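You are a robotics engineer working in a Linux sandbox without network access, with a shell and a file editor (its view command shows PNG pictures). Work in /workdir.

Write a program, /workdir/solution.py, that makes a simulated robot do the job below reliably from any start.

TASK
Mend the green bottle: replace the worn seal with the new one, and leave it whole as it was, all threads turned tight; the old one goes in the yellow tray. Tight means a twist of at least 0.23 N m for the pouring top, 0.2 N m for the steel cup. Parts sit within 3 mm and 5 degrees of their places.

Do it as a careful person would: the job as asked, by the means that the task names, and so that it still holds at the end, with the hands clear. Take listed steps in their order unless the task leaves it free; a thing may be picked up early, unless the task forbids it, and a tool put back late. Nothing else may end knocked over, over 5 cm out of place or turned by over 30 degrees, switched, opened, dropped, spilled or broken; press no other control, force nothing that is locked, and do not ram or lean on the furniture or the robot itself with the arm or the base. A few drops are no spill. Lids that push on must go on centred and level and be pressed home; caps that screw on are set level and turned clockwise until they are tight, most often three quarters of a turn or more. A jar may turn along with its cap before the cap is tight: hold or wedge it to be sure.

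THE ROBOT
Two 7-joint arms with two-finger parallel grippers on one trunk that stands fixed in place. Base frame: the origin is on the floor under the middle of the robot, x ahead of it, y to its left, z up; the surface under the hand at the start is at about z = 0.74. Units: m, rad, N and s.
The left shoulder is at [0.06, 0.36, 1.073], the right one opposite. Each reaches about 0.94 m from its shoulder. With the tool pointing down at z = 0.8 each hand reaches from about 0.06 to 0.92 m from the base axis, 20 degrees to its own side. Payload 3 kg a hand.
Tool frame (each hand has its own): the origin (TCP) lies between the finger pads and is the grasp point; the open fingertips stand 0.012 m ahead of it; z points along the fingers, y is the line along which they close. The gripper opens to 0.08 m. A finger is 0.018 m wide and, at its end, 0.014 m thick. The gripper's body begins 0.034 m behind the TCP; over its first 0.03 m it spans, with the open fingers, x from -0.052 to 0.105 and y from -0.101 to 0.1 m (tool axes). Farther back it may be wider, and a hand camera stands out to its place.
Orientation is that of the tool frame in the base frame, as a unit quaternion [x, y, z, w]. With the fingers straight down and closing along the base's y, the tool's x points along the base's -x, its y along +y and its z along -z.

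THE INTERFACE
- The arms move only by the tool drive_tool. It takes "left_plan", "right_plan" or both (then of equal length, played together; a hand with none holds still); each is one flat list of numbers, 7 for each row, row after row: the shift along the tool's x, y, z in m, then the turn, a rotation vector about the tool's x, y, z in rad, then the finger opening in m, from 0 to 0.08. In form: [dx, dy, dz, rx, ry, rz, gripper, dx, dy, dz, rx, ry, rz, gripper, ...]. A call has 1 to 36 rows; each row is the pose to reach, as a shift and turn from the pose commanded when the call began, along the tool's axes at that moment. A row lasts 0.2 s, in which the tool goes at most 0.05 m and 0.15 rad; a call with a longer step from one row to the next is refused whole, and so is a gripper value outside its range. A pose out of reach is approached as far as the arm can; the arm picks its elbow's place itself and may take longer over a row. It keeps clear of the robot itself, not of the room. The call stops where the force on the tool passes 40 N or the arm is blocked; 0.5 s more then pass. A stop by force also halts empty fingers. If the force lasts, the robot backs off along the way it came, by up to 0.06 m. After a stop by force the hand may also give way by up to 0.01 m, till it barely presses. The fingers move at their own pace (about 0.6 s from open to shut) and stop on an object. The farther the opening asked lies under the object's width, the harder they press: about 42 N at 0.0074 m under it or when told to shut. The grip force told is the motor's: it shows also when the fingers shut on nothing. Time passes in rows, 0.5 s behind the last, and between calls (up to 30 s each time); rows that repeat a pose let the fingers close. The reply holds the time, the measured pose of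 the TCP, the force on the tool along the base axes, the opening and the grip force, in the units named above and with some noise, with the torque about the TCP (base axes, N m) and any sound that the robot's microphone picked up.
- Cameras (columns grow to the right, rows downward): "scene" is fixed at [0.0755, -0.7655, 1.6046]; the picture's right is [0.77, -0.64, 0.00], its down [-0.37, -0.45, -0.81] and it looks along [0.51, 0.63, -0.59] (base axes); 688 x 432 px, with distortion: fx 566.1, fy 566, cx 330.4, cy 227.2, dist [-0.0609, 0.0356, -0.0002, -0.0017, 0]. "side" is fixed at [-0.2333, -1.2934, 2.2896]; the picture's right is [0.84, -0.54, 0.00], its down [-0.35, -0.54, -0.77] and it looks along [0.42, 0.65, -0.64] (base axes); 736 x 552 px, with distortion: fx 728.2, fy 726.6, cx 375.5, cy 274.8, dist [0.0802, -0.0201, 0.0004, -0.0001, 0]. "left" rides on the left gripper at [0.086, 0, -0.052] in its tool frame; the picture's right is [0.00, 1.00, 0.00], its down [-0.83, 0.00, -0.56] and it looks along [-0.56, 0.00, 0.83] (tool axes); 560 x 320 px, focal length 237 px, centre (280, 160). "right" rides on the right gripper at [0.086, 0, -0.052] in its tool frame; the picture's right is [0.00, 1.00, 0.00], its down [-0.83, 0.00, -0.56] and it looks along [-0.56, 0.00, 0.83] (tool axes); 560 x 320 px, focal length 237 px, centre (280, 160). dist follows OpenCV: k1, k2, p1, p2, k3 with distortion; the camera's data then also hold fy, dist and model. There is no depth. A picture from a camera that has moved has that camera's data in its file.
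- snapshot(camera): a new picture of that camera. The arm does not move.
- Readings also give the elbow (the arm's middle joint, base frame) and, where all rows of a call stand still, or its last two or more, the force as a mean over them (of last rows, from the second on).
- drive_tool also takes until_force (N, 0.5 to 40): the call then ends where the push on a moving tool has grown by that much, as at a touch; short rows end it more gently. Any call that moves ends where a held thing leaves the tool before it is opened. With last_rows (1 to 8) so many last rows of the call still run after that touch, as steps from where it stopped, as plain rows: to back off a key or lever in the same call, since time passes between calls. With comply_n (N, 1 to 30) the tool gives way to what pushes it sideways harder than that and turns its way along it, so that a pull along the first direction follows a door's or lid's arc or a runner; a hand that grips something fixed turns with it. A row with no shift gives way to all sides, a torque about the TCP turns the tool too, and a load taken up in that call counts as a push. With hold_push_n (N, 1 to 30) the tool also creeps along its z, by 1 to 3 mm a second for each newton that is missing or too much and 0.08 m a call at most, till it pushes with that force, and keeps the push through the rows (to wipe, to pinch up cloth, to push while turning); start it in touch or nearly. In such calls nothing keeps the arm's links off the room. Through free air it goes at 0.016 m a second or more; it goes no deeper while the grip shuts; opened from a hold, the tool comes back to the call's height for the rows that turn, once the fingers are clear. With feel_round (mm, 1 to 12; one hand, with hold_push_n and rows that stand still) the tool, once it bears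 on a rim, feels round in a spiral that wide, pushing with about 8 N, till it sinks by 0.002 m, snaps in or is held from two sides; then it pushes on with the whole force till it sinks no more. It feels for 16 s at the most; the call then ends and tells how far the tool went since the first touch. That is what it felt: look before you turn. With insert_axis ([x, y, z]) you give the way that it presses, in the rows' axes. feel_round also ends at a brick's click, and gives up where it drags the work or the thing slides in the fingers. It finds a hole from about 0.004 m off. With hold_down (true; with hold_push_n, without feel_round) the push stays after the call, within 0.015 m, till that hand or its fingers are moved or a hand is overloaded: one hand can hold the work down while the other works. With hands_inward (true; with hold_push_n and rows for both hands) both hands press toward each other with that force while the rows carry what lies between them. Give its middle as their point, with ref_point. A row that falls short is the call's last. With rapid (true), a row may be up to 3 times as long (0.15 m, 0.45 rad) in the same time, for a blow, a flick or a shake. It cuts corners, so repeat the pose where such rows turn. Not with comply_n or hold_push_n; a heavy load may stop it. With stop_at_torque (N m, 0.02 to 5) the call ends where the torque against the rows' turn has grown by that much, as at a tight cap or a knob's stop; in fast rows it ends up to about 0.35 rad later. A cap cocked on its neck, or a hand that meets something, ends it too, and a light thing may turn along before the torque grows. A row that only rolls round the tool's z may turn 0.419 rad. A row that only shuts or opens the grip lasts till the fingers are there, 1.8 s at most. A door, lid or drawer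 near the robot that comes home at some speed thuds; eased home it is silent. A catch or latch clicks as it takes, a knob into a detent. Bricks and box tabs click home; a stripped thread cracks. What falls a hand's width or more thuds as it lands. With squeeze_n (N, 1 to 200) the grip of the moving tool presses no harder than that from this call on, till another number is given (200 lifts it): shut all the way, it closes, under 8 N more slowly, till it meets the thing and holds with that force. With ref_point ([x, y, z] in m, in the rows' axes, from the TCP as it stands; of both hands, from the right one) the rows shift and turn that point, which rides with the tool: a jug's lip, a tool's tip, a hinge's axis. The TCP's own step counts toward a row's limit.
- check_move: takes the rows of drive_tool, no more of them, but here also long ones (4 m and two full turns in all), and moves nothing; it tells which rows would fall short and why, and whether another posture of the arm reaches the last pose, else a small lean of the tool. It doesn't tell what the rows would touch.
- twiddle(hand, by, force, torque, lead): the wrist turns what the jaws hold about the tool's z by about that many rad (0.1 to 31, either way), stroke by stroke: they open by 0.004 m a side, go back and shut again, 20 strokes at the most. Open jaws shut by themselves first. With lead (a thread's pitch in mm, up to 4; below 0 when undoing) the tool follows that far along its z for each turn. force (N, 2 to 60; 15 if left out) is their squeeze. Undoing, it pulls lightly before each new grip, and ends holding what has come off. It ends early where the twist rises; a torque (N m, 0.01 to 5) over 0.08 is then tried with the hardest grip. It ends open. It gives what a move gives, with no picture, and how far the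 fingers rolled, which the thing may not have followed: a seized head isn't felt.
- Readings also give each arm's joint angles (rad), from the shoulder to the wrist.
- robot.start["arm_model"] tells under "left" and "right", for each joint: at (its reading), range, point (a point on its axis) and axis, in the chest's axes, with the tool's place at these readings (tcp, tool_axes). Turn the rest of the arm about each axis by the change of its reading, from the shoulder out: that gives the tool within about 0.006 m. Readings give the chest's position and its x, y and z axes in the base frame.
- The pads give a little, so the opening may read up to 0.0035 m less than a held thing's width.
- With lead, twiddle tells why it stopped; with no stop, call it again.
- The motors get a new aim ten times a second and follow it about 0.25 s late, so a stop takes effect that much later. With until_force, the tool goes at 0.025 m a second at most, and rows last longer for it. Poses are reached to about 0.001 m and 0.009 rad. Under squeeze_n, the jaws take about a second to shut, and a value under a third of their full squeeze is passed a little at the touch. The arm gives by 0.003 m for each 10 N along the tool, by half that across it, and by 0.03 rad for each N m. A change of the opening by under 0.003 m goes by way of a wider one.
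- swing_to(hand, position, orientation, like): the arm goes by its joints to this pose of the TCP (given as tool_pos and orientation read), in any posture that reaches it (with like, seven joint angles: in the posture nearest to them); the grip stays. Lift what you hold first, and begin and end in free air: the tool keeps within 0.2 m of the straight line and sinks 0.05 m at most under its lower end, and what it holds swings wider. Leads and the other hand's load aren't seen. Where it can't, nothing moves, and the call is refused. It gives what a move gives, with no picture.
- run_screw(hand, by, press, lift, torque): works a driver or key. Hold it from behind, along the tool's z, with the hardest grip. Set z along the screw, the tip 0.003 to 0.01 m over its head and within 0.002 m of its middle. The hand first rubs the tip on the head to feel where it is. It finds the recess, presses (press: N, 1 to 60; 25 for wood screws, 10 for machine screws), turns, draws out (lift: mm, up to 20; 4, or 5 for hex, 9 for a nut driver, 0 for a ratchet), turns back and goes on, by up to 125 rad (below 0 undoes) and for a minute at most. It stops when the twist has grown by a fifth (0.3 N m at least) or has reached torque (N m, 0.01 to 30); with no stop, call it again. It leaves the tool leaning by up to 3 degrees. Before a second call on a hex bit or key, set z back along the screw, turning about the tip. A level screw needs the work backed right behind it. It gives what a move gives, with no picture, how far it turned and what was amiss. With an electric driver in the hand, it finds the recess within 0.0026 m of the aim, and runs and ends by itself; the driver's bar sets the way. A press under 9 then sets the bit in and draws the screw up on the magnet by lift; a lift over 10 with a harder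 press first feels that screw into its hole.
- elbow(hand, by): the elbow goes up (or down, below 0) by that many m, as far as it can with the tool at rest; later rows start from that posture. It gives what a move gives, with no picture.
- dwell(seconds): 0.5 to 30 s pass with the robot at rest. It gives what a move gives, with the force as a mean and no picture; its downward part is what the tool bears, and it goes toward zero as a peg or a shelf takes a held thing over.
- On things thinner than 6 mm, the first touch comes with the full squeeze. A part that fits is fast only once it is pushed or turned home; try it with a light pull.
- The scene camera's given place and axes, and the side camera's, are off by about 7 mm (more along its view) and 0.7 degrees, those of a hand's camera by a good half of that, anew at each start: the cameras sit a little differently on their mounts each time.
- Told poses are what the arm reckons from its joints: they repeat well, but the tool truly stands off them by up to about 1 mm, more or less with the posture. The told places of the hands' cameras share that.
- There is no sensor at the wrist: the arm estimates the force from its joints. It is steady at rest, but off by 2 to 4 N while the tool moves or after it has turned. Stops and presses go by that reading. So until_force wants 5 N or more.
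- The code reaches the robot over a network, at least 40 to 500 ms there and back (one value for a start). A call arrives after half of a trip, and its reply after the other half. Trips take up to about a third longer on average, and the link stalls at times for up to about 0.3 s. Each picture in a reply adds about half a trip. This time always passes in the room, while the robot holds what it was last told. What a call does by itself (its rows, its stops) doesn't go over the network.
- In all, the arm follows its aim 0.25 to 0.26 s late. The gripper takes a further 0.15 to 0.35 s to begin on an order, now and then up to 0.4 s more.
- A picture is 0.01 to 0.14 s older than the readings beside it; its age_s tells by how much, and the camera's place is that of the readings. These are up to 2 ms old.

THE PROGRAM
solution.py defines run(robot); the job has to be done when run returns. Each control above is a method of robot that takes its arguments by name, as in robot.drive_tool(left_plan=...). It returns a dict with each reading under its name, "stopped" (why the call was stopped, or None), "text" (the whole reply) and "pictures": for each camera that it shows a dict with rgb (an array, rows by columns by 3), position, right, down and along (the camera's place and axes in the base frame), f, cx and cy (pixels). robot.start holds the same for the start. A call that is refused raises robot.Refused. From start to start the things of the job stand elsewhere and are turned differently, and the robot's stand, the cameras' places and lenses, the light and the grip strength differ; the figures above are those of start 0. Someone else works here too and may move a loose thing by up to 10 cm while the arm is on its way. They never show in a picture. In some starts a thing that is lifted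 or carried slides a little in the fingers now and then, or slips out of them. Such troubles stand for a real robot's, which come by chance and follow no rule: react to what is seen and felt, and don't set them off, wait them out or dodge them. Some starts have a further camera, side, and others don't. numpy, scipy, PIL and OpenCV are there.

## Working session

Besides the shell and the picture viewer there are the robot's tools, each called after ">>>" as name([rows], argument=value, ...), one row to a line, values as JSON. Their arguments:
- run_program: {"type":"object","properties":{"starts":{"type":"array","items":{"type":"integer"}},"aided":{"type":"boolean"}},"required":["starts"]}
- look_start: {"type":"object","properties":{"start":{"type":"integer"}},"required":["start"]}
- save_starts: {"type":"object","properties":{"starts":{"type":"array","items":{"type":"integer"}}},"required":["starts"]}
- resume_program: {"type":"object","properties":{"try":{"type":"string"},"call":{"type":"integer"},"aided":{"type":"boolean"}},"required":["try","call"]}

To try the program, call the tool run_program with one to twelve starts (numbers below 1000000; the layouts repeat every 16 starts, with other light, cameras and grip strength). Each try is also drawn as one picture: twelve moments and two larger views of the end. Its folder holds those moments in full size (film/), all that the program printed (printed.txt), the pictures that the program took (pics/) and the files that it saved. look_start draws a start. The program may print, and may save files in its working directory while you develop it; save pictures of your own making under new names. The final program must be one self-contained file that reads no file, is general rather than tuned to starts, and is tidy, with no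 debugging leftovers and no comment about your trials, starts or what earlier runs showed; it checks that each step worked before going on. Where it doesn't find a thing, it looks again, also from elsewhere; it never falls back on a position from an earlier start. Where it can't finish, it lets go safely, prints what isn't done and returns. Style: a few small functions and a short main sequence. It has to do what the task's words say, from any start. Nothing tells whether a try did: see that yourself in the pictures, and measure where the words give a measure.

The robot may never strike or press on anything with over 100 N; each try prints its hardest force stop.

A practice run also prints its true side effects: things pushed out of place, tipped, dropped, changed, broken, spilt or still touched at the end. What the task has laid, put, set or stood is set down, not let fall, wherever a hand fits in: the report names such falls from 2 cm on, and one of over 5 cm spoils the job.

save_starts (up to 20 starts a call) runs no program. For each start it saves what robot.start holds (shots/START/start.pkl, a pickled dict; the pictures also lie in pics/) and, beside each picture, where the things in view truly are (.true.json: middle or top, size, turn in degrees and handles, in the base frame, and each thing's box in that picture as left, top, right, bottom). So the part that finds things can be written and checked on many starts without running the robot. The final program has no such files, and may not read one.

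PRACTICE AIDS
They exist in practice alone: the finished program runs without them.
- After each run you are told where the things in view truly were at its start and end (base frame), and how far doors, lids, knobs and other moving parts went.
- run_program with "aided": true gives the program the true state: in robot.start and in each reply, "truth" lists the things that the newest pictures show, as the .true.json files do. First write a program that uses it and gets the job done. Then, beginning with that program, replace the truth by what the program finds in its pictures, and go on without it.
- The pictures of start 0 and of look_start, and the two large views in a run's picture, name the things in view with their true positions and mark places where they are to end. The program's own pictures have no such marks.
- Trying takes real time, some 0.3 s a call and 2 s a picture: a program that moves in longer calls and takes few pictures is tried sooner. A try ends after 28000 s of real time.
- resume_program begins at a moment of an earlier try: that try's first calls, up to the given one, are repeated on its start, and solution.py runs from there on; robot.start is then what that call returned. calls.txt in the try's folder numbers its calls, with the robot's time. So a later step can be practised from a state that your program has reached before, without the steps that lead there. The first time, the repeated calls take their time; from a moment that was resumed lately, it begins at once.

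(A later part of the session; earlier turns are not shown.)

```bash
cd /workdir && cat src/a_sight.py
```

```text
"""Replace the worn seal of the green vacuum bottle.

The right hand holds the bottle from the side while the left one works on it from above. Things are
found with the hand cameras, by laying the edges of their known shapes over the pictures.
A pose is (x, y, z, tilt to x, tilt to y): the middle of a thing's underside and the lean of its axis.
"""
import math
from collections import namedtuple

import cv2
import numpy as np
from scipy.ndimage import binary_erosion
from scipy.spatial.distance import cdist
from scipy.spatial.transform import Rotation

UP = np.array([0.0, 0.0, 1.0])
TABLE = 0.74
RANDOM = np.random.default_rng(0)

# ---------------------------------------------------------------- the things

# A tint weighs the step in log red, green and blue across an edge, from its right side to its left.
PLAIN, PALE, DARK = (0, 0, 0), (-2.5, 0, 2.5), (-0.7, -0.7, -0.7)
GREEN, RED, BLACK = (-3, 3, 0), (1.5, -1.5, 0), (0.7, -4.3, 2)

# grip: TCP over the underside; seat: underside over the table when in place; tight: twist, N m;
# sure: the least fit that counts as a sighting;
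# looks: its edges when upright and, of a cap, on its side from the closed end, from the mouth, and upside down.
Shape = namedtuple("Shape", "name radius height grip seat tight sure looks")
Shape.__hash__ = lambda shape: hash(shape.name)


def arc(radius, height, first, last, tint=PLAIN):
    """An edge round the axis, in quarter turns: 0 faces the camera, 1 and -1 lie on the outline.

    Heights are counted toward the end that is nearer to the camera.
    """
    return [(radius, height, height, first, last, tint)]


def sides(radius, low, high, tint=PLAIN):
    return [(radius, low, high, 1, 1, tint), (radius, high, low, -1, -1, tint)]


def ring(tint):
    return (arc(0.0262, 0.01, 1, 3, tint) + arc(0.0262, 0, -0.9, 0.9, tint) + arc(0.0262, 0.01, -1, 1)
            + arc(0.021, 0.01, 0.9, -0.9, tint) + arc(0.021, 0, 2.6, 1.4, tint) + arc(0.021, 0.01, 1, 3))


TOP_FACE = (arc(0.026, 0, -0.9, 0.9, BLACK) + sides(0.026, 0.002, 0.022, BLACK) + arc(0.026, 0.024, -1, 1)
            + arc(0.023, 0.027, 1.3, 2.7, BLACK) + arc(0.023, 0.027, -1, 1)
            + arc(0.0092, 0.027, -1, 1, RED) + arc(0.0092, 0.03, 1, 3, RED) + arc(0.0092, 0.03, -1, 1))
TOP_MOUTH = (arc(0.026, 0.006, -1, 1, BLACK) + sides(0.026, 0.006, 0.03, BLACK) + arc(0.026, 0.03, 1, 3, BLACK)
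             + arc(0.026, 0.03, -1, 1) + arc(0.0205, 0.03, -1, 1) + arc(0.0205, 0.03, 1, 3))
CUP_FACE = (arc(0.03, 0, -0.9, 0.9) + sides(0.03, 0.004, 0.044) + arc(0.03, 0.0477, -1, 1, PALE)
            + arc(0.0271, 0.051, 1.2, 2.8, PALE) + arc(0.0271, 0.051, -1, 1))
CUP_MOUTH = (arc(0.03, 0.003, -1, 1) + sides(0.03, 0.003, 0.047) + arc(0.03, 0.051, -1, 1, PALE)
             + arc(0.03, 0.051, 1, 3, PALE) + arc(0.027, 0.051, -1, 1) + arc(0.027, 0.051, 1, 3))
CUP_WALL = arc(0.03, 0.001, -0.75, 0.75, PALE) + sides(0.0275, 0.008, 0.043, PALE)

NEW_SEAL = Shape("new seal", 0.026, 0.01, 0.014, 0.115, 0, 0.42, [ring(PALE)])
WORN_SEAL = Shape("worn seal", 0.026, 0.01, 0.014, 0.115, 0, 0.42, [ring(DARK)])
TOP = Shape("pouring top", 0.026, 0.03, 0.019, 0.125, 0.23, 0.57, [TOP_FACE, TOP_FACE, TOP_MOUTH, TOP_MOUTH])
CUP = Shape("steel cup", 0.03, 0.051, 0.034, 0.115, 0.2, 0.28, [
    CUP_FACE, CUP_WALL + arc(0.028, 0.0505, 0.7, -0.7, PALE) + arc(0.028, 0.0505, 1, 3),
    CUP_WALL + arc(0.0275, 0.051, 1.3, 2.7, PALE) + arc(0.0275, 0.051, -0.9, 0.9, DARK), CUP_MOUTH])
NECK = Shape("neck", 0.02, 0.022, 0, 0.115, 0, 0.55, [
    arc(0.0158, 0.022, -1, 1, DARK) + arc(0.0158, 0.022, 1, 3, DARK) + arc(0.02, 0.0205, -1, 1)])
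BOTTLE = Shape("bottle", 0.03, 0.166, 0.06, 0, 0, 0.42, [
    arc(0.028, 0.008, -0.9, 0.9, GREEN) + sides(0.028, 0.01, 0.105, GREEN) + arc(0.03, 0.108, 0.9, -0.9, GREEN)])
TRAY_SIZE, TRAY_RIM, TRAY_FLOOR = (0.1, 0.12), 0.022, 0.004

# The ends of a finger pad's edges, from the middle of its face; the first four have it on their left.
PAD_EDGES = np.array([
    [(9, 8.5, 9.6), (9, 0, 9.6)], [(9, 9.4, -4), (9, 9.4, 8.5)], [(-9, 0.33, 0), (-9, 0.33, -5)],
    [(-7, 8.65, -5.3), (7, 8.65, -5.3)], [(9, 1, -5.3), (9, 8, -5.3)], [(9, 14.5, -4), (9, 14.5, 8)],
    [(-9, 1, -5.3), (-9, 8, -5.3)]]) / 1000


def at(point, z):
    return np.array([point[0], point[1], z], float)


def upright(point, z):
    return np.array([point[0], point[1], z, 0, 0], float)


def apart(a, b):
    return math.hypot(a[0] - b[0], a[1] - b[1])


def tilt(pose):
    return math.degrees(math.hypot(*pose[3:]))


def axis_of(poses):
    angle = np.linalg.norm(poses[..., 3:], axis=-1, keepdims=True)
    return np.concatenate([poses[..., 3:] * np.sinc(angle / math.pi), np.cos(angle)], axis=-1)


def heading(angle):
    return np.array([math.cos(angle), math.sin(angle), 0.0])


def unit(vectors):
    return vectors / (np.linalg.norm(vectors, axis=-1, keepdims=True) + 1e-9)


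def grid(*ticks):
    return np.stack(np.meshgrid(*ticks, indexing="ij"), axis=-1)


def middle_of(shape, poses):
    return poses[..., :3] + axis_of(poses) * shape.height / 2


def tumbled(shape, pose):
    """Whether this is a cap on its side or upside down."""
    return shape.tight > 0 and tilt(pose) > 45


def lies_of(shape, fallen):
    """The last three numbers of the poses that a thing may rest in; once fallen, it may lean or be upset."""
    def leaning(height, lean, count, step):
        return [(TABLE + height, *lean * heading(step * number)[:2]) for number in range(count)]

    lies = [(TABLE, 0, 0)]
    if fallen and shape.tight:
        lies += leaning(shape.radius, math.pi / 2, 12, math.pi / 6) + [(TABLE + shape.height, math.pi, 0)]
    elif fallen and shape is not BOTTLE:
        lies += [(TABLE + TRAY_RIM, 0, 0)]
        for lean in (0.65, 1.45):
            lies += leaning(shape.radius * math.sin(lean), lean, 8, math.pi / 4)
    return lies


# ---------------------------------------------------------------- seeing

class View:
    """A picture with the place and axes (right, down, along) of its camera."""

    def __init__(self, picture, eye, axes):
        self.eye, self.axes, self.focal = eye, axes, picture["f"]
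        self.centre = np.float32([picture["cx"], picture["cy"]]) - 0.5
        rgb = cv2.GaussianBlur(picture["rgb"].astype(np.float32), (0, 0), 0.8) + 6
        self.logs = np.log(rgb)
        self.shade = rgb / cv2.GaussianBlur(rgb.mean(axis=2), (0, 0), 15)[..., None]

    def project(self, points):
        local = ((points - self.eye) @ self.axes.T).astype(np.float32)
        scale = self.focal / np.maximum(local[..., 2:], 0.005)
        return local[..., :2] * scale + self.centre, scale

    def sample(self, image, pixels):
        rows = pixels.reshape(len(pixels), -1, 2)
        values = cv2.remap(image, rows, None, cv2.INTER_LINEAR, borderValue=(math.nan,) * 3)
        return values.reshape(pixels.shape[:-1] + image.shape[2:])

    def hues(self, points):
        """Log red over green and green over blue at these points, less those of the table's wood."""
        hues = self.logs[..., :2] - self.logs[..., 1:]
        woody = np.all((hues > (0.08, 0.2)) & (hues < (0.7, 1.0)), axis=2)
        wood = np.median(hues[woody], axis=0) if woody.any() else np.float32(math.nan)
        return self.sample(hues - wood, self.project(points)[0])

    def novelty(self, earlier, points):
        """How much has changed round a grid of points, up to 1, if one of the earlier views was taken from here."""
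        for view in earlier:
            if np.linalg.norm(view.eye - self.eye) < 0.02:
                now, then = (each.sample(each.logs, each.project(points)[0]) for each in (self, view))
                fine, coarse = (cv2.GaussianBlur(np.nan_to_num(now - then), (0, 0), blur) for blur in (1, 12))
                return np.minimum(cv2.GaussianBlur(np.linalg.norm(fine - coarse, axis=-1), (0, 0), 2.5) / 0.3, 1)
        return 1

    def _steps(self, image, curves, reach):
        pixels, scale = self.project(curves)
        along = np.gradient(pixels, axis=-2)
        across = unit(along)[..., ::-1] * np.float32([1, -1]) * np.maximum(reach * scale, 1)
        steps = self.sample(image, pixels + across) - self.sample(image, pixels - across)
        weight = np.linalg.norm(along, axis=-1) ** 0.5
        return np.nan_to_num(steps), weight / (weight.sum(axis=(1, 2), keepdims=True) + 1e-9)

    def likeness(self, curves, tints, reach):
        """For each set of curves: how well the colours on their two sides fit the tints, up to 1."""
        tinted = tints.any(axis=1)
        steps, share = self._steps(self.logs, curves[:, tinted], reach)
        match = np.einsum("ncpk,ck->ncp", steps, tints[tinted].astype(np.float32))
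        return (np.clip(match, -1, 1) * share).sum(axis=(1, 2))

    def sharpness(self, curves, reach=0):
        """For each set of curves: how much of them lies on edges of the picture, up to 1."""
        steps, share = self._steps(self.shade, curves, reach)
        return (np.tanh(np.linalg.norm(steps, axis=-1) / 0.4) * share).sum(axis=(1, 2))

    def fit(self, draw, guess, spread, tints=None):
        """Cross-entropy search, coarse to fine, for the numbers that draw() turns into the best curves."""
        cover = spread.T @ spread
        for count, blur in [(5000, 1), (1500, 0.7), (800, 0.5), (500, 0.35)] + [(300, 0)] * 7:
            trials = RANDOM.multivariate_normal(guess, cover, count)
            curves = draw(trials)
            if blur and tints is not None:
                score = self.sharpness(curves, 0.002 * blur) + self.likeness(curves, tints, 0.002 * blur)
            else:
                score = self.sharpness(curves, 0.001 * blur)
            best = trials[np.argsort(score)[-30:]]
            guess, cover = best.mean(axis=0), 1.2 * np.cov(best.T) + 0.2 * cover
        return guess


def look_of(shape, poses, eye):
    """Which of its looks a thing shows to the eye at each pose."""
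    axis = axis_of(poses)
    from_mouth = np.sum(axis * (eye - middle_of(shape, poses)), axis=-1) < 0
    return np.where(abs(axis[..., 2]) < 0.7, 1 + from_mouth, 3 * from_mouth) % len(shape.looks)


def edges_of(shape, look):
    """The figures of the edges of a look, and their tints."""
    return np.array([edge[:5] for edge in shape.looks[look]]), np.array([edge[5] for edge in shape.looks[look]])


def draw_shape(shape, edges, poses, eye, count=15):
    """The shape's edges at each pose, as seen from the eye: points by pose, edge and place along it."""
    radius, low, high, first, last = (edges - np.array([0, 1, 1, 0, 0]) * shape.height / 2).T
    axis, middle = axis_of(poses), middle_of(shape, poses)
    axis *= np.sign(np.sum(axis * (eye - middle), axis=1, keepdims=True))
    sideways = np.cross(axis, eye - middle)
    frames = np.stack([np.cross(unit(sideways), axis), unit(sideways), axis], axis=1)
    beyond = np.arcsin(np.minimum(radius / (np.linalg.norm(sideways, axis=1)[:, None] + 1e-9), 1))
    angle = np.linspace(first, last, count, axis=1) * math.pi / 2
    angle = (angle - beyond[..., None] * np.sin(angle)).astype(np.float32)
    local = np.stack([radius[:, None] * np.cos(angle), radius[:, None] * np.sin(angle),
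                      np.broadcast_to(np.linspace(low, high, count, axis=1), angle.shape)], axis=-1)
    return local @ frames[:, None] + middle[:, None, None]


def spot(shape, views, xs, ys, lie, taken, without=()):
    """The pose on this grid, away from taken places, that looks most like the shape; and its score.

    Views of the table without the thing rule out the places where nothing has changed.
    """
    poses = grid(xs, ys, *lie).reshape(len(xs), len(ys), 5)
    middles, maps = middle_of(shape, poses), []
    for view in views:
        looks, scores = look_of(shape, poses, view.eye), np.zeros(poses.shape[:2])
        for look in np.unique(looks):
            edges, tints = edges_of(shape, look)
            scores[looks == look] = np.concatenate([
                view.likeness(draw_shape(shape, edges, batch, view.eye, 7), tints, 0.0025)
                for batch in np.array_split(poses[looks == look], 1 + np.sum(looks == look) // 500)])
        if tilt(poses[0, 0]) > 20 and not shape.tight:      # seen edge-on, a ring would fit any line
            scores *= unit(view.eye - poses[..., :3]) @ axis_of(poses[0, 0]) > 0.55
        scores *= view.novelty(without, middles)
        maps.append(cv2.GaussianBlur(cv2.dilate(scores, np.ones((3, 3))), (3, 3), 0.5))
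    scores = np.sort(maps, axis=0)[-2:].mean(axis=0)
    for place in () if shape is BOTTLE else taken:
        scores[np.linalg.norm(middles[..., :2] - place[:2], axis=2) < max(0.04, 0.028 + shape.height / 2)] = -1
    return poses.reshape(-1, 5)[scores.argmax()], scores.max()


def measure(shape, view, guess, rise=0.003, lean=0.08):
    """The pose near the guess that fits the view best, and how well it fits, up to 1."""
    edges, tints = edges_of(shape, look_of(shape, guess, view.eye))

    def draw(poses):
        if tumbled(shape, guess):       # it rests on its side or its end, so only its bearing is open
            poses[:, 2], poses[:, 3:] = guess[2], unit(poses[:, 3:]) * np.linalg.norm(guess[3:])
        return draw_shape(shape, edges, poses, view.eye)

    pose = view.fit(draw, guess, np.diag([0.004, 0.004, rise, lean, lean]), tints)
    curves = draw(pose[None])
    return pose, (view.likeness(curves, tints, 0.0015)[0] + view.sharpness(curves)[0]) / 2


def calibrate(picture, eye, axes, opening):
    """How far a hand camera sits off its told mount (x, y, z, roll), from where it sees the finger pads."""
    pad = np.linspace(PAD_EDGES[:, 0], PAD_EDGES[:, 1], 9, axis=1) + (0, opening / 2, 0)
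    pads = np.concatenate([pad, pad[:, ::-1] * (1, -1, 1)])

    def draw(errors):
        rolls = Rotation.from_rotvec(errors[:, 3:] * axes[2]).as_matrix()
        return (pads - eye - errors[:, None, None, :3]) @ rolls[:, None] + eye

    tints = np.array(([DARK] * 4 + [PLAIN] * 3) * 2)
    return View(picture, eye, axes).fit(draw, np.zeros(4), np.diag([0.005, 0.004, 0.005, 0.005]), tints)


def find_tray(views):
    """The corners of the tray's rim: the yellow patch that is most nearly an oblong of its size."""
    cells = grid(np.arange(0.3, 1.0, 0.002), np.arange(-0.7, 0.7, 0.002), [TABLE + TRAY_RIM])[:, :, 0]
    best, corners = 0.3, None
    for view in views:
        hues = view.hues(cells)
        yellow = (hues[..., 1] - hues[..., 0] > 0.3) & (hues[..., 0] > -0.4) & (hues[..., 1] > 0.1)
        yellow = cv2.morphologyEx(yellow.astype(np.uint8), cv2.MORPH_OPEN, np.ones((3, 3)))
        for patch in cv2.findContours(yellow, cv2.RETR_EXTERNAL, cv2.CHAIN_APPROX_SIMPLE)[0]:
            box = cv2.minAreaRect(patch)
            misfit = np.abs(np.sort(box[1]) * 0.002 / TRAY_SIZE - 1).sum()
            misfit += 2 * (1 - cv2.contourArea(patch) / max(np.prod(box[1]), 1))
            if misfit < best:
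                best, corners = misfit, cells[0, 0] + np.pad(cv2.boxPoints(box)[:, ::-1] * 0.002, ((0, 0), (0, 1)))
    return corners


def map_table(views):
    """Places with bare wood all round them, and points on whatever else stands on the table.

    What no two views show as wood is taken to be solid, rising from its near edge like a heap or an easel.
    """
    cells = grid(np.arange(0.3, 1.05, 0.01), np.arange(-0.7, 0.7, 0.01), TABLE + np.arange(0.005, 0.25, 0.015))
    strangeness = np.array([np.linalg.norm(view.hues(cells), axis=-1) for view in views])
    bare = (strangeness < 0.2).sum(axis=0) >= 2
    solid = ~bare & ((strangeness >= 0.2).sum(axis=0) >= 2)
    for layer in range(1, solid.shape[2]):
        solid[..., layer] &= solid[..., layer - 1] & np.pad(solid[:-1, :, layer - 1], ((1, 0), (0, 0)))
    return cells[:, :, 0][binary_erosion(bare[..., 0], iterations=6)], cells[solid & ~binary_erosion(solid)]
```

```bash
cd /workdir && cat src/b_arms.py
```

```text
# ---------------------------------------------------------------- the arms

OPEN, TRAVEL_HEIGHT, LOOKOUT_HEIGHT = 0.08, TABLE + 0.22, TABLE + 0.34
CAMERA_EYE = np.array([0.0863, 0, -0.0522])
CAMERA_AXES = np.array([[0, 1, 0], [-0.8271, 0, -0.5621], [-0.5621, 0, 0.8271]])

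# Balls (x, y, z, radius) that fill a finger, from the middle of its pad, and the rest of the hand.
FINGER = np.array([(0, 8, 4, 8), (0, 9, -8, 10), (0, 12, -22, 13)]) / 1000
BODY = np.array([(0, y, -67, 33) for y in range(-70, 71, 35)] + [(0, y, -52, 19) for y in range(-84, 85, 28)]
                + [(-34, 0, -68, 22), (55, 0, -75, 15), (86, 0, -56, 24), (0, 0, -130, 62), (0, 0, -200, 55)]) / 1000


class Mishap(Exception):
    """A step went wrong; it can be tried again."""


def aim_at(point, yaw=0.0, lean=0.0):
    """An aim is (x, y, z, lean, roll, yaw); its angles are 0 with the fingers down, closing along y."""
    return np.array([*point[:3], lean, 0, yaw], float)


def turn_of(aim):
    return Rotation.from_euler("yxz", [math.pi - aim[3], aim[4], aim[5]])


def shifted(aim, shift):
    return aim + np.pad(shift, (0, 3))


def backed(aim, distance):
    return shifted(aim, turn_of(aim).apply([0, 0, -distance]))


def raised(aim):
    return shifted(aim, max(TRAVEL_HEIGHT - aim[2], 0) * UP)


def balls(points, radius):
    points = np.reshape(points, (-1, 3))
    return np.column_stack([points, np.full(len(points), radius)])


def gap_between(these, those):
    return (cdist(these[:, :3], those[:, :3]) - these[:, 3:] - those[:, 3]).min()


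class Hand:
    """One arm with its gripper and camera. Both hands share the robot's latest readings."""

    def __init__(self, robot, readings, name, side):
        self.robot, self.readings, self.name, self.side = robot, readings, name, side
        self.shoulder = np.array([0.06, 0.36 * side, 1.073])
        self.eye, self.axes = CAMERA_EYE, CAMERA_AXES
        self.opening, self.width, self.yaw = OPEN, 0.0, 0.0
        self.load, self.level = None, 0.0       # what it holds, and the lean at which that is level, if any

    def call(self, control, **arguments):
        """Use one of the robot's controls; returns why it was stopped, if it was."""
        try:
            self.readings.update(getattr(self.robot, control)(**arguments))
        except self.robot.Refused as refusal:
            raise Mishap(f"{control} was refused: {refusal}") from refusal
        return self.readings["stopped"]

    def read(self, key):
        return np.array(self.readings[f"{self.name}_{key}"])

    def aim(self):
        """Where the hand is; its yaw is counted on from the last one, through half turns too."""
        pitch, roll, yaw = Rotation.from_quat(self.read("orientation")).as_euler("yxz")
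        self.yaw += math.remainder(yaw - self.yaw, math.tau)
        return np.array([*self.read("tool_pos"), math.remainder(math.pi - pitch, math.tau), roll, self.yaw])

    def go(self, *aims, step=0.045, turn=0.13, **options):
        """Move straight from aim to aim; tells whether a stop that was asked for ended the move."""
        rows = [self.aim()]
        for aim in aims:
            change = aim - rows[-1]
            count = math.ceil(max(np.linalg.norm(change[:3]) / step, np.linalg.norm(change[3:]) / turn, 1))
            rows.extend(np.linspace(rows[-1], aim, count + 1)[1:])
        for first in range(1, len(rows), 24):
            here = self.aim()
            into_tool = turn_of(here).inv()
            plan = [float(number) for row in rows[first:first + 24] for number in (
                *into_tool.apply(row[:3] - here[:3]), *(into_tool * turn_of(row)).as_rotvec(), self.opening)]
            stopped = self.call("drive_tool", **{f"{self.name}_plan": plan}, **options)
            asked = options.keys() & {"until_force", "stop_at_torque", "feel_round"}
            if stopped and (not asked or "left the tool" in stopped):
                raise Mishap(f"the {self.name} hand was stopped: {stopped}")
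            if stopped:
                return True
        return False

    def travel(self, aim):
        """Go up, over the things on the table, and down to the aim."""
        self.go(raised(self.aim()), raised(aim), aim)
        if np.linalg.norm((self.aim() - aim)[:3]) > 0.015:
            raise Mishap(f"the {self.name} hand didn't get where it was sent")

    def park(self):
        self.travel(aim_at((0.42, 0.5 * self.side, LOOKOUT_HEIGHT)))

    def swing(self, aim, posture):
        stopped = self.call("swing_to", hand=self.name, position=aim[:3].tolist(),
                            orientation=turn_of(aim).as_quat().tolist(), like=list(posture))
        self.yaw = aim[5]
        if stopped:
            raise Mishap(f"the {self.name} arm was stopped: {stopped}")

    def open(self, opening=OPEN):
        self.opening, self.load, self.level = opening, None, 0.0
        self.go(self.aim(), squeeze_n=200)

    def grip(self, width, squeeze):
        """Shut the fingers; tells whether they met something of this width."""
        self.opening, self.width = 0.0, width
        self.go(self.aim(), squeeze_n=squeeze)
        return self.holds()

    def holds(self):
        return -0.007 < self.read("grip_width") - self.width < 0.003

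    def shoot(self):
        self.call("dwell", seconds=0.5)
        self.call("snapshot", camera=self.name)
        return self.readings["pictures"][self.name], self.aim()

    def view(self, picture, aim):
        return View(picture, aim[:3] + turn_of(aim).apply(self.eye), turn_of(aim).apply(self.axes))

    def look(self):
        return self.view(*self.shoot())

    def look_round(self, ahead, aside):
        """Views of the table from a row of places over it; they also serve to calibrate the camera."""
        self.open()
        shots = []
        for farther, lean in ((0, 0), (0.12, -0.15), (0.28, -0.3)):
            self.travel(aim_at((ahead + farther, aside * self.side, LOOKOUT_HEIGHT), lean=lean))
            shots.append(self.shoot())
        self.park()
        error = np.median([calibrate(picture, CAMERA_EYE, CAMERA_AXES, OPEN) for picture, _ in shots], axis=0)
        self.eye = CAMERA_EYE + error[:3]
        self.axes = Rotation.from_rotvec(error[3] * CAMERA_AXES[2]).apply(CAMERA_AXES)
        return [self.view(*shot) for shot in shots]

    def see_load(self):
        """The pose of the part in the fingers, which may have slid or swung between them."""
        view, here = self.look(), self.aim()
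        x, y = heading(here[5])[:2], heading(here[5] + math.pi / 2)[:2]
        spread = np.array([[*0.002 * x, 0, 0, 0], [*0.0004 * y, 0, 0, 0], [0, 0, 0.005, 0, 0],
                           [0, 0, 0, *0.1 * x], [0, 0, 0, *0.02 * y]])
        guess = np.array([*here[:2], here[2] - self.load.grip - 0.002, *(self.level - here[3]) * x])
        edges, _ = edges_of(self.load, 0)
        return view.fit(lambda poses: draw_shape(self.load, edges, poses, view.eye), guess, spread)

    def bearing(self, point):
        return math.atan2(point[1] - self.shoulder[1], point[0] - self.shoulder[0])

    def wrist(self, aim):
        along = turn_of(aim).apply(UP)
        flange = aim[:3] - 0.207 * along
        return flange + 0.088 * unit(np.cross(np.cross(along, self.shoulder - flange), along))

    def reaches(self, aim):
        return 0.22 < np.linalg.norm(self.wrist(aim) - self.shoulder) < 0.712

    def bulk(self, aim, opening):
        """Balls that fill the fingers, the hand and the forearm at this aim."""
        finger = FINGER + (0, opening / 2, 0, 0)
        hand = np.vstack([finger, finger * (1, -1, 1, 1), BODY])
        hand[:, :3] = turn_of(aim).apply(hand[:, :3]) + aim[:3]
        wrist = self.wrist(aim)
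        back = unit(self.shoulder - wrist)
        inward = self.side * unit(np.cross(back, turn_of(aim).apply(UP)))
        forearm = wrist + grid(np.arange(0, 0.25, 0.05), [0, 0.04, 0.085]) @ [back, inward]
        return np.vstack([hand, balls(forearm, 0.052)])

    def clearance(self, aims, opening, obstacles):
        """The least gap to the obstacles at these aims; none where out of reach or too near the table."""
        if not all(self.reaches(aim) for aim in aims):
            return 0
        bulks = np.array([self.bulk(aim, opening) for aim in aims])
        body = bulks[:, 2 * len(FINGER):]
        return gap_between(np.vstack(bulks), obstacles) if (body[..., 2] - body[..., 3]).min() > TABLE + 0.004 else 0
```

```bash
cd /workdir && sed -n 1,383p src/c_job.py
```

```text
# ---------------------------------------------------------------- the bench

THREAD, RISE = 2 * math.tau, 0.006      # a cap's whole thread: its angle and its height
STROKE, NIP = math.radians(110), math.radians(4)
FIRM, GIVE = 0.45, 0.03                 # the twist aimed at, N m; an arm's give, rad for each N m
SQUEEZE = 25
LEAST_GAP = 0.002
LOOKOUTS = ((0.38, 0.2), (0.28, 0.22), (0.38, 0.32), (0.38, 0.1))      # where rows of views begin: ahead, aside
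HOLD_LEAN = math.radians(-85)
TIP_FROM, TIP_TO = math.radians(26), math.radians(-58)      # the leans between which a tumbled cap is turned
SIDE_AIM = aim_at((0.45, -0.3, TABLE + 0.27), math.radians(245), HOLD_LEAN)
SIDE_POSTURE = (-0.25, 0.15, 0.1, 2.6, 1.8, 1.35, 0.38)


class Bench:
    """The two hands and what is known of the things on the table."""

    def __init__(self, robot):
        readings = dict(robot.start)
        self.worker, self.holder = Hand(robot, readings, "left", 1), Hand(robot, readings, "right", -1)
        self.upright_posture = self.holder.read("joint angles").tolist()
        self.loose = {BOTTLE: None, NEW_SEAL: None}             # poses; None till a thing is found
        self.fitted = {WORN_SEAL: 0, TOP: THREAD, CUP: THREAD}  # on the bottle, and how far screwed on
        self.tray = self.room = self.clutter = self.home = None
        self.first_views = []                                   # of the table as it was found
        self.decoys = []                                        # places where a thing only seemed to be
        self.blocked = []                                       # aims that the hand didn't get to
        self.mishaps = self.searches = 0

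    def known(self, but=None):
        return {shape: pose for shape, pose in self.loose.items() if pose is not None and shape is not but}

    def forget(self, shape):
        """Note that a thing isn't to be had where it seemed to be; a place that a search gave is shunned next."""
        self.decoys += [middle_of(shape, self.loose[shape])] if self.searches else []
        self.loose[shape], self.searches = None, self.searches + 1
        if len(self.decoys) > 3:
            self.lose(shape)

    def lose(self, thing):
        """Note that a thing is missing. If it may have fallen on the open bottle, it is felt for there first."""
        self.loose[thing], self.decoys, self.searches = None, [], self.searches + 1
        if thing is not BOTTLE and CUP not in self.fitted:
            del self.loose[thing]
            self.fitted[thing] = 0

    def obstacles(self, hand, but, near):
        """Balls on all that the hand has to keep clear of round this place."""
        other = self.holder if hand is self.worker else self.worker
        rim = np.linspace(self.tray, np.roll(self.tray, 1, axis=0), 20) - 0.003 * UP
        found = [balls(self.clutter, 0.003), balls(rim, 0.003), other.bulk(other.aim(), OPEN)]
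        found = np.vstack(found + [bulk_of(shape, pose) for shape, pose in self.known(but).items()])
        return found[np.linalg.norm(found[:, :2] - near[:2], axis=1) < 0.45]

    def outermost(self):
        """The cap that is on the outside of the bottle, or its neck."""
        return next((cap for cap in (CUP, TOP) if cap in self.fitted), NECK)

    def work_yaw(self):
        """The worker's yaw at the bottle, with its camera on the side away from the holder."""
        return self.holder.aim()[5] - math.tau


def bulk_of(shape, pose):
    wall = [height * UP + (shape.radius - 0.004) * heading(angle)
            for height in np.arange(shape.height - 0.004, 0, -0.01) for angle in np.arange(0, math.tau, 0.35)]
    return balls(pose[:3] + Rotation.from_rotvec([-pose[4], pose[3], 0]).apply(wall), 0.004)


def survey(bench, both=True):
    """Look over the table for the tray and all things that are missing; with both hands, map it too."""
    searches = bench.mishaps if bench.clutter is None else bench.searches
    lookout = LOOKOUTS[0 if searches % 3 else searches // 3 % len(LOOKOUTS)]
    if both:
        withdraw_holder(bench)
    views = bench.worker.look_round(*lookout) + (bench.holder.look_round(*lookout) if both else [])
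    for shape in [shape for shape, pose in bench.loose.items() if pose is None]:
        xs, ys = np.arange(lookout[0] - 0.08, 1.0, 0.005), np.arange(-0.65, 0.65, 0.005)
        taken = [*bench.known().values(), *bench.decoys]
        without = () if shape in (BOTTLE, NEW_SEAL) else bench.first_views
        spots = [spot(shape, views, xs, ys, lie, taken, without) for lie in lies_of(shape, bench.mishaps > 0)]
        pose, score = max(spots, key=lambda found: found[1])
        enough = max(shape.sure - 0.15, 0.25) if both else max(shape.sure, 0.45)
        bench.loose[shape] = pose if score > enough else None
    tray, bench.first_views = find_tray(views), bench.first_views or views
    bench.tray = bench.tray if tray is None else tray
    if bench.tray is None or bench.loose[BOTTLE] is None:
        raise Mishap("the tray or the bottle isn't seen")
    if both and (bench.clutter is None or len(bench.known()) == len(bench.loose)):
        bench.room, clutter = map_table(views)
        things = [(middle_of(*thing), 0.06 if tumbled(*thing) else 0.045) for thing in bench.known().items()]
        for place, radius in things + [(bench.tray.mean(axis=0), 0.09)]:
            clutter = clutter[np.linalg.norm(clutter[:, :2] - place[:2], axis=1) > radius]
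        bench.clutter = clutter


def find(bench, shape):
    """The pose of a loose thing; a missing one is looked for with the free hand first, then with both."""
    for both in (bench.holder.load is not BOTTLE, True):
        if bench.loose[shape] is None:
            survey(bench, both)
    if bench.loose[shape] is None:
        bench.lose(shape)
        raise Mishap(f"the {shape.name} isn't seen")
    return bench.loose[shape]


def recheck(bench, hand, shape, any_way_up=False):
    """A close look at a loose thing; a mishap if it doesn't lie where and how it was thought to."""
    view, before, fits = hand.look(), bench.loose[shape], []
    middle = middle_of(shape, before)
    for lie in lies_of(shape, True) if any_way_up else [before[2:]]:
        reach = 0.12 if math.hypot(*lie[1:]) < 0.25 else 0.02 + shape.height / 2
        span = np.arange(-reach, reach, 0.003)
        guess, _ = spot(shape, [view], middle[0] + span, middle[1] + span, lie, bench.known(shape).values())
        fits.append(measure(shape, view, guess, 0, 0) if shape is BOTTLE else measure(shape, view, guess))
    fits = [(pose, fit if pose[2] > TABLE - 0.004 else 0.7 * fit) for pose, fit in fits]    # none lies in the table
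    pose, fit = max(fits, key=lambda found: found[1])
    if fit < shape.sure:
        bench.forget(shape)
        raise Mishap(f"the {shape.name} isn't where it was")
    if pose[2] < TABLE + 0.003:
        pose[2:] = TABLE, 0, 0
    bench.loose[shape] = pose
    shift, turn = apart(middle_of(shape, pose), middle), np.cross(axis_of(pose), axis_of(before))
    if shift > 0.012:
        raise Mishap(f"the {shape.name} lies {shift:.3f} m from where it was")
    if any_way_up and (abs(tilt(pose) - tilt(before)) > 45 or np.linalg.norm(turn) > 0.25):
        raise Mishap(f"the {shape.name} lies another way up")
    return pose


# ---------------------------------------------------------------- holding the bottle

def side_aim(bottle, azimuth):
    return aim_at(at(bottle, TABLE + BOTTLE.grip) - 0.002 * heading(azimuth), azimuth + math.pi, HOLD_LEAN)


def choose_azimuth(bench, bottle):
    """The direction from which the holder gets at the bottle best."""
    holder, obstacles, options = bench.holder, bench.obstacles(bench.holder, BOTTLE, bottle), []
    for change in np.radians(np.arange(-24, 25, 6)):
        azimuth = holder.bearing(bottle) + math.radians(38) + change
        path = [shifted(side_aim(bottle, azimuth), -back * heading(azimuth)) for back in np.arange(0, 0.12, 0.022)]
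        gap = holder.clearance(path, OPEN, obstacles)
        if gap > LEAST_GAP:
            options.append((0.01 / gap + 2 * abs(change) + 0.2 * bench.mishaps * RANDOM.random(), azimuth))
    if not options:
        raise Mishap("there is no room to take hold of the bottle")
    return min(options)[1]


def hold_bottle(bench):
    """Grip the bottle from the side, and bring it within the worker's reach."""
    holder = bench.holder
    if holder.load is BOTTLE:
        return
    bench.worker.park()
    azimuth = choose_azimuth(bench, find(bench, BOTTLE))
    if holder.aim()[3] > -1:
        holder.travel(aim_at(SIDE_AIM))
        holder.swing(SIDE_AIM, SIDE_POSTURE)
    holder.open()
    holder.travel(shifted(side_aim(bench.loose[BOTTLE], azimuth), -0.11 * heading(azimuth)))
    for back in (0.06, 0):
        bottle = recheck(bench, holder, BOTTLE)
        holder.go(shifted(side_aim(bottle, azimuth), -back * heading(azimuth)), step=0.012)
    if not holder.grip(2 * BOTTLE.radius, 200):
        raise Mishap("the bottle isn't in the hand")
    holder.load = BOTTLE
    bench.home = bottle if bench.home is None else bench.home
    make_room(bench)


def slide_bottle(bench, place):
    holder, shift = bench.holder, at(place - bench.loose[BOTTLE][:len(place)], 0)
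    if np.linalg.norm(shift) > 0.003:
        start, bench.loose[BOTTLE] = holder.aim(), upright(place, TABLE)
        holder.go(shifted(start, 0.002 * UP), shifted(start, shift + 0.002 * UP), shifted(start, shift), step=0.008)


def slide_is_clear(bench, shift):
    holder, bottle = bench.holder, bench.loose[BOTTLE]
    obstacles, shares = bench.obstacles(holder, BOTTLE, bottle), (0.33, 0.67, 1)
    swept = np.vstack([bulk_of(BOTTLE, upright(bottle[:3] + share * shift, TABLE)) for share in shares])
    path = [shifted(holder.aim(), share * shift) for share in shares]
    return min(gap_between(swept, obstacles), holder.clearance(path, OPEN, obstacles)) > LEAST_GAP


def make_room(bench, crowded=None):
    """Slide the held bottle as little as will do: into the worker's reach, and away from a crowded part."""
    bottle, span = bench.loose[BOTTLE], np.linspace(-0.14, 0.14, 29)
    for shift in sorted(grid(span, span, [0]).reshape(-1, 3), key=lambda shift: np.linalg.norm(shift) + 0.6 * shift[0]):
        place = bottle[:3] + shift
        suits = apart(place, bench.worker.shoulder) < 0.765 and (crowded is None or apart(place, crowded) > 0.15)
        if suits and (np.linalg.norm(shift) < 0.001 or slide_is_clear(bench, shift)):
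            return slide_bottle(bench, place)
    raise Mishap("there is no room to move the bottle")


def release_bottle(bench):
    """Open the holder if it is down at the bottle, and take it back and up."""
    holder = bench.holder
    here = holder.aim()
    if here[3] < -1 and here[2] < TRAVEL_HEIGHT - 0.01:
        bottle, ahead = bench.loose[BOTTLE], heading(here[5] - math.pi)
        back = 0 if bottle is None else np.clip(0.07 - (bottle[:3] - here[:3]) @ ahead, 0, 0.08)
        holder.open()
        holder.go(shifted(here, -back * ahead), step=0.015)
        holder.go(raised(holder.aim()))


def withdraw_holder(bench):
    """Take the holder out of the way, with its fingers pointing down."""
    release_bottle(bench)
    if bench.holder.aim()[3] < -1:
        bench.holder.travel(SIDE_AIM)
        bench.holder.swing(aim_at(SIDE_AIM), bench.upright_posture)
    bench.holder.park()


# ---------------------------------------------------------------- picking and putting

def opening_for(part):
    return 2 * part.radius + 0.012


def lean_against(pose, yaw, lean):
    """How far fingers of this yaw and lean are off the axis of a part."""
    return lean + pose[3:] @ heading(yaw)[:2]


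def endwise(part, pose, yaw):
    """Whether fingers of this yaw would pinch a tumbled cap between its two ends."""
    return tumbled(part, pose) and abs(axis_of(pose) @ heading(yaw + math.pi / 2)) > 0.97


def grip_aim(part, pose, yaw, lean):
    """The aim that has the tips of the pads round a part, clear of what it lies on."""
    if tumbled(part, pose):
        back = part.radius - 0.006 if endwise(part, pose, yaw) else 0.006
        return backed(aim_at(middle_of(part, pose), yaw, lean), back)
    off = math.sin(lean_against(pose, yaw, lean))
    depth = (part.grip + 0.003 + 0.004 * abs(off)) * axis_of(pose) - 0.01 * UP
    tips = aim_at(pose[:3] + depth, yaw, lean)
    return shifted(tips, -turn_of(tips).apply([0.009 * off, 0, 0.007]))


def yaw_cost(part, pose, yaw):
    """How ill a yaw suits a tilted part: the pads should meet it squarely, with its top toward the camera."""
    if tumbled(part, pose):
        along, across = axis_of(pose) @ heading(yaw), axis_of(pose) @ heading(yaw + math.pi / 2)
        return max(along, 0) if abs(across) < 0.14 else 1.5 if abs(along) < 0.14 else math.inf
    return 2 * np.linalg.norm(pose[3:] + np.linalg.norm(pose[3:]) * heading(yaw)[:2])


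def best_grip(bench, hand, part, pose, level=0.0):
    """The cost and aim of the roomiest way to have the hand round a part, leaning as near to level as can be."""
    obstacles, best = bench.obstacles(hand, part, pose), (math.inf, None)
    for swing in np.radians(np.arange(-100, 191, 15)):
        yaw = hand.bearing(pose) - hand.side * swing
        best_lean = TIP_FROM if tumbled(part, pose) and not endwise(part, pose, yaw) else level
        cost = yaw_cost(part, pose, yaw) + 0.15 * (abs(swing - 0.8) + min(bench.mishaps, 3) * RANDOM.random())
        cost += 2 * sum(apart(aim, pose) < 0.03 and abs(aim[5] - yaw) < 0.4 for aim in bench.blocked)
        for lean in np.radians([0, 10, -10, 18, -18, 24, -24, 30, -30, 38, -38]):
            aim = grip_aim(part, pose, yaw, best_lean + lean)
            if cost + 2.5 * abs(lean) < best[0]:
                gap = hand.clearance([aim, backed(aim, 0.035), backed(aim, 0.07)], opening_for(part), obstacles)
                if gap > LEAST_GAP and cost + 2.5 * abs(lean) + 0.01 / gap < best[0]:
                    best = cost + 2.5 * abs(lean) + 0.01 / gap, aim
    return best


def choose_grip(bench, part):
    """The hand and aim to pick a loose part with; the holder, then the bottle, make way if they must."""
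    pose = find(bench, part)
    if bench.holder.load is BOTTLE:
        cost, aim = best_grip(bench, bench.worker, part, pose)
        if cost < 2.5:
            return bench.worker, aim
    for crowded in (False, True):
        if crowded:
            hold_bottle(bench)
            make_room(bench, pose)
        withdraw_holder(bench)
        bench.worker.park()
        options = [(*best_grip(bench, hand, part, pose), hand) for hand in (bench.worker, bench.holder)]
        cost, aim, hand = min(options, key=lambda option: option[0] - 0.3 * bench.mishaps * option[2].side)
        if cost < 3 or (aim is not None and (crowded or apart(pose, bench.loose[BOTTLE]) > 0.14)):
            return hand, aim
    bench.forget(part)
    raise Mishap(f"there is no room to pick up the {part.name}")


def pick(bench, part):
    """Lift a loose part from the table; returns the hand that has it."""
    hand, aim = choose_grip(bench, part)
    hand.open(opening_for(part))
    hand.travel(backed(aim, 0.07))
    pose = recheck(bench, hand, part, any_way_up=part.tight > 0)
    if not tumbled(part, pose):
        hand.go(backed(grip_aim(part, pose, aim[5], aim[3]), 0.03))
        pose = recheck(bench, hand, part)
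    aim = grip_aim(part, pose, aim[5], aim[3])
    hand.go(backed(aim, 0.025), aim, step=0.003, until_force=8)
    if np.linalg.norm((hand.aim() - aim)[:3]) > 0.006:
        bench.blocked.append(aim)
        raise Mishap(f"the fingers didn't get round the {part.name}")
    if not hand.grip(part.height if endwise(part, pose, aim[5]) else 2 * part.radius, SQUEEZE):
        raise Mishap(f"the {part.name} isn't in the hand")
    del bench.loose[part]
    bench.decoys, bench.searches = [], 0
    hand.load, hand.level = part, math.inf if tumbled(part, pose) else lean_against(pose, aim[5], aim[3])
    hand.go(backed(hand.aim(), 0.04), step=0.015)
    return hand


def lower(hand, pose, place, clear):
    """Centre the load, now at this pose, over a place and let it down; returns the aim that would have it there."""
    end = shifted(hand.aim(), place[:3] - pose[:3])
    hand.go(shifted(end, clear * UP), step=0.005)
    hand.go(shifted(end, clear * UP), shifted(end, -0.003 * UP), step=0.002, until_force=7)
    if not hand.holds():
        raise Mishap(f"the {hand.load.name} left the fingers")
    return end


def put_down(bench, hand, place, aim):
    part = hand.load
    hand.travel(shifted(aim, 0.03 * UP))
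    pose = hand.see_load()
    clear = 0.009 + part.radius * math.sin(math.radians(tilt(pose)))
    end = lower(hand, pose, place, clear)
    if hand.aim()[2] > end[2] + clear + 0.003:
        raise Mishap(f"the {part.name} didn't reach the table")
    hand.open(opening_for(part))
    bench.loose[part] = place
    hand.go(backed(hand.aim(), 0.07), step=0.02)
    recheck(bench, hand, part)


def free_places(bench, hand):
    """Places for a part at the worker's side of the bottle, the handiest first."""
    bottle = bench.loose[BOTTLE]
    wish = (0.44, max(bottle[1] + 0.17, 0.12))
    shunned = [(bottle, 0.17), (bench.tray.mean(axis=0), 0.15)] + [(pose, 0.11) for pose in bench.known().values()]
    for place in sorted(bench.room, key=lambda place: apart(place, wish)):
        free = place[0] > 0.39 and place[1] > bottle[1] + 0.08 and all(apart(place, p) > r for p, r in shunned)
        if free and all(each.reaches(aim_at(at(place, TABLE))) for each in (hand, bench.worker)):
            yield upright(place, TABLE)
    raise Mishap(f"there is no room to put down the {hand.load.name}")


def tip_up(bench, hand):
    """Set down a tumbled cap; the worker leans far over to do so, which turns it a quarter toward upright."""
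    cap, yaw = hand.load, -hand.side * math.pi / 2
    leans = (TIP_TO if hand is bench.worker else hand.aim()[3], TIP_FROM)
    for place in free_places(bench, hand):
        aims = [backed(aim_at(at(place, TABLE + 0.03), yaw, lean), back) for lean in leans for back in (0.006, 0.07)]
        if hand.clearance(aims, opening_for(cap), bench.obstacles(hand, cap, place)) > 0.015:
            break
    hand.travel(aims[-1])
    hand.go(shifted(aims[0], 0.028 * UP))
    hand.go(shifted(aims[0], -0.018 * UP), step=0.002, until_force=7)
    hand.open(opening_for(cap))
    bench.loose[cap] = place
    hand.go(backed(hand.aim(), 0.07), step=0.02)
    hand.go(backed(grip_aim(cap, place, yaw, 0), 0.08))
    hand.call("elbow", hand=hand.name, by=0.3)  # so deep a lean leaves the elbow swung out to the side
    recheck(bench, hand, cap, any_way_up=True)


def put_aside(bench, hand):
    if hand.level == math.inf:
        return tip_up(bench, hand)
    level = np.clip(hand.level, -0.66, 0.42)
    for place in free_places(bench, hand):
        _, aim = best_grip(bench, hand, hand.load, place, level)
        if aim is not None and abs(aim[3] - level) < 0.01 + 0.05 * bench.mishaps:
            return put_down(bench, hand, place, aim)
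```

```bash
cd /workdir && sed -n '384,$p' src/c_job.py
```

```text
# ---------------------------------------------------------------- working on the bottle

def start_afresh(bench, trouble):
    """Take both hands off the bottle, so that it stands flat again and is gripped anew."""
    bench.worker.open()
    bench.worker.park()
    release_bottle(bench)
    raise Mishap(trouble)


def sight_bottle(bench):
    """Look down on the held bottle and note its axis; tells whether what should be outermost sits in place."""
    worker, shape, axis = bench.worker, bench.outermost(), bench.loose[BOTTLE]
    guess = upright(axis, TABLE + shape.seat)
    worker.open()
    worker.travel(aim_at(at(axis, guess[2] + shape.height + 0.045), bench.work_yaw()))
    pose, fit = measure(shape, worker.look(), guess, 0 if shape is NECK else 0.002, 0)
    if fit < shape.sure or apart(pose, axis) > 0.012:
        return False
    if apart(pose, axis) > 0.005 + 0.001 * bench.mishaps:
        start_afresh(bench, "the bottle has shifted in the hand")
    bench.loose[BOTTLE] = upright(pose, TABLE)
    return abs(pose[2] - guess[2]) < 0.003


def regrip(bench, part, yaw, squeeze):
    """Grip a part on the bottle anew at this yaw; if it isn't there, it counts as missing."""
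    worker = bench.worker
    height = TABLE + part.seat + part.grip
    height += RISE * np.clip(1 - bench.fitted[part] / THREAD, 0, 1) if part.tight else 0.001 * (bench.mishaps % 3)
    if worker.opening == 0:
        worker.open(opening_for(part))
    above = at(bench.loose[BOTTLE], max(worker.aim()[2], height))
    worker.go(aim_at(above, worker.aim()[5]), aim_at(above, yaw), turn=0.39)
    if above[2] > height + 0.003:
        worker.open(OPEN if abs(yaw - bench.work_yaw()) < 0.3 else opening_for(part))
        worker.go(aim_at(at(above, height), yaw), step=0.005, until_force=12)
    if not worker.grip(2 * part.radius, squeeze):
        if worker.read("grip_width") > worker.width:
            start_afresh(bench, f"the fingers met the bottle instead of the {part.name}")
        del bench.fitted[part]
        bench.loose[part] = None
        raise Mishap(f"the {part.name} isn't on the bottle")


def screw(bench, cap, angle, **options):
    """Turn the gripped cap clockwise by the angle, following its thread; tells whether it was stopped."""
    start = bench.worker.aim()
    stopped = bench.worker.go(start - angle * np.array([0, 0, RISE / THREAD, 0, 0, 1]), **options)
    bench.fitted[cap] += start[5] - bench.worker.aim()[5]
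    return stopped


def take_off(bench, part):
    """Unscrew a part as far as need be and lift it off; a light pull tells whether it is free."""
    hold_bottle(bench)
    sight_bottle(bench)
    worker, yaw = bench.worker, bench.work_yaw()
    for stroke in range(14 if part.tight else 3):
        if part.tight and (stroke or bench.fitted[part] > 0):
            regrip(bench, part, yaw - STROKE / 2, 200)
            screw(bench, part, -STROKE, turn=0.39)
        else:
            regrip(bench, part, yaw, SQUEEZE)
        lifted, pull = shifted(worker.aim(), 0.04 * UP), 12 if part.tight else 28
        if bench.fitted[part] <= 0 and not worker.go(lifted, step=0.003, until_force=pull):
            worker.load = part
            del bench.fitted[part]
            return worker
    raise Mishap(f"the {part.name} doesn't come off")


def seat(bench, part):
    """Carry the part in the worker's hand to the bottle and let it down on its seat, or on its thread."""
    worker, below = bench.worker, bench.outermost()
    rim = TABLE + below.seat + below.height
    place = at(bench.loose[BOTTLE], TABLE + part.seat + (RISE if part.tight else 0))
    worker.travel(aim_at(at(place, rim + 0.018 + part.grip), bench.work_yaw() + (STROKE / 2 if part.tight else 0)))
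    pose = worker.see_load()
    if tilt(pose) > 3.5:
        raise Mishap(f"the {part.name} hangs askew in the fingers")
    end = lower(worker, pose, place, rim + 0.005 - place[2])
    if worker.aim()[2] > end[2] + 0.0025:
        worker.go(worker.aim(), worker.aim(), hold_push_n=8, feel_round=3)
    if abs(worker.aim()[2] - end[2]) > 0.0035 or not worker.holds():
        raise Mishap(f"the {part.name} doesn't go down on its seat")
    worker.load, bench.fitted[part] = None, 0


def nip(bench, cap):
    """Turn the gripped cap in short steps till it is firm, and let go. The holder's give tells the twist."""
    slack = loaded = bench.holder.aim()[5]
    for _ in range(round(STROKE / NIP)):
        screw(bench, cap, NIP)
        loaded = min(loaded, bench.holder.aim()[5])
        if slack - loaded > FIRM * GIVE:
            break
    bench.worker.open(opening_for(cap))
    return (bench.holder.aim()[5] - loaded) / GIVE


def tighten(bench, cap):
    """Screw a seated cap down till it is well over tight; returns the twist that it bore."""
    squeeze, stiff = 22, False
    for stroke in range(12):
        if stiff or bench.fitted[cap] + STROKE > THREAD - 0.4:
            twist = nip(bench, cap)
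            if twist > 1.4 * cap.tight:
                return twist
            squeeze, stiff = squeeze + 4, False
        else:
            stiff = screw(bench, cap, STROKE, turn=0.39 if stroke else 0.13, stop_at_torque=0.6)
        regrip(bench, cap, bench.work_yaw() + STROKE / 2, squeeze)
    raise Mishap(f"the {cap.name} doesn't get tight")


# ---------------------------------------------------------------- the steps

def take(bench, part):
    return take_off(bench, part) if part in bench.fitted else pick(bench, part)


def take_level(bench, part):
    if take(bench, part) is not bench.worker or abs(bench.worker.level) > 0.15:
        raise Mishap(f"the {part.name} has to be laid ready first")


def lay_aside(bench, part):
    put_aside(bench, take(bench, part))


def tray_aim(bench, part):
    """The middle of the tray's floor and the worker's aim for it; the holder makes way if it must."""
    place = upright(bench.tray.mean(axis=0), TABLE + TRAY_FLOOR)
    cost, aim = best_grip(bench, bench.worker, part, place)
    if cost > 4:
        withdraw_holder(bench)
        cost, aim = best_grip(bench, bench.worker, part, place)
    if aim is None:
        raise Mishap("there is no room for the hand at the tray")
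    return place, aim


def in_tray(bench, part):
    pose = find(bench, part)
    return apart(pose, bench.tray.mean(axis=0)) < 0.042 and tilt(pose) < 10


def discard(bench, part):
    if part in bench.loose and in_tray(bench, part):
        bench.worker.travel(raised(aim_at(bench.loose[part])))
        recheck(bench, bench.worker, part)
        if in_tray(bench, part):
            return
    take_level(bench, part)
    _, aim = tray_aim(bench, part)
    bench.worker.travel(raised(backed(aim, 0.2)))
    tray = find_tray([bench.worker.look()])
    if tray is None:
        put_aside(bench, bench.worker)
        survey(bench)
        raise Mishap("the tray wasn't seen from above")
    bench.tray = tray
    put_down(bench, bench.worker, *tray_aim(bench, part))
    if not in_tray(bench, part):
        raise Mishap(f"the {part.name} isn't in the tray")


def put_on(bench, part):
    if part in bench.fitted:
        lay_aside(bench, part)
    find(bench, part)
    hold_bottle(bench)
    if not sight_bottle(bench):
        start_afresh(bench, f"the {bench.outermost().name} isn't seen in its place")
    take_level(bench, part)
    if bench.holder.load is None:
        raise Mishap("the bottle has to be held again")
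    seat(bench, part)
    if part.tight:
        print(f"The {part.name} bears a twist of {tighten(bench, part):.2f} N m.")
    if not sight_bottle(bench):
        raise Mishap(f"the {part.name} isn't seen in its place")


def stand_clear(bench):
    """Bring the bottle back to where it stood and take the hands away."""
    bench.worker.park()
    if bench.holder.load is BOTTLE and slide_is_clear(bench, at(bench.home - bench.loose[BOTTLE], 0)):
        slide_bottle(bench, bench.home)
    release_bottle(bench)


def free_hands(bench):
    """After a mishap: set down what is still held, and note what has gone from the fingers."""
    if bench.holder.load is None or not bench.holder.holds():
        release_bottle(bench)
    for hand in (bench.worker, bench.holder):
        part = hand.load
        if part is not BOTTLE and part and hand.holds():
            hand.go(raised(hand.aim()), step=0.01)
            put_aside(bench, hand)
        elif part is not BOTTLE:
            if part:
                bench.lose(part)
            hand.open(max(hand.opening, min(hand.read("grip_width") + 0.012, OPEN)))
            hand.go(raised(hand.aim()), step=0.02)


def persist(bench, step, *parts):
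    """Do a step, starting it afresh after each mishap; tells whether it got done."""
    for bench.mishaps in range(30):
        try:
            if bench.mishaps:
                free_hands(bench)
            step(bench, *parts)
            return True
        except Mishap as mishap:
            print(f"Trying again: {mishap}.")
    return False


STEPS = (
    ("find the things", survey),
    ("lay the new seal ready", lay_aside, NEW_SEAL),
    ("take off the steel cup", lay_aside, CUP),
    ("take off the pouring top", lay_aside, TOP),
    ("put the worn seal in the tray", discard, WORN_SEAL),
    ("fit the new seal", put_on, NEW_SEAL),
    ("screw on the pouring top", put_on, TOP),
    ("screw on the steel cup", put_on, CUP),
)


def run(robot):
    bench = Bench(robot)
    for number, (_, *step) in enumerate(STEPS):
        if not persist(bench, *step):
            print("Not done:", "; ".join(name for name, *_ in STEPS[number:]))
            persist(bench, free_hands)
            break
    else:
        print("The bottle is mended.")
    persist(bench, stand_clear)
```

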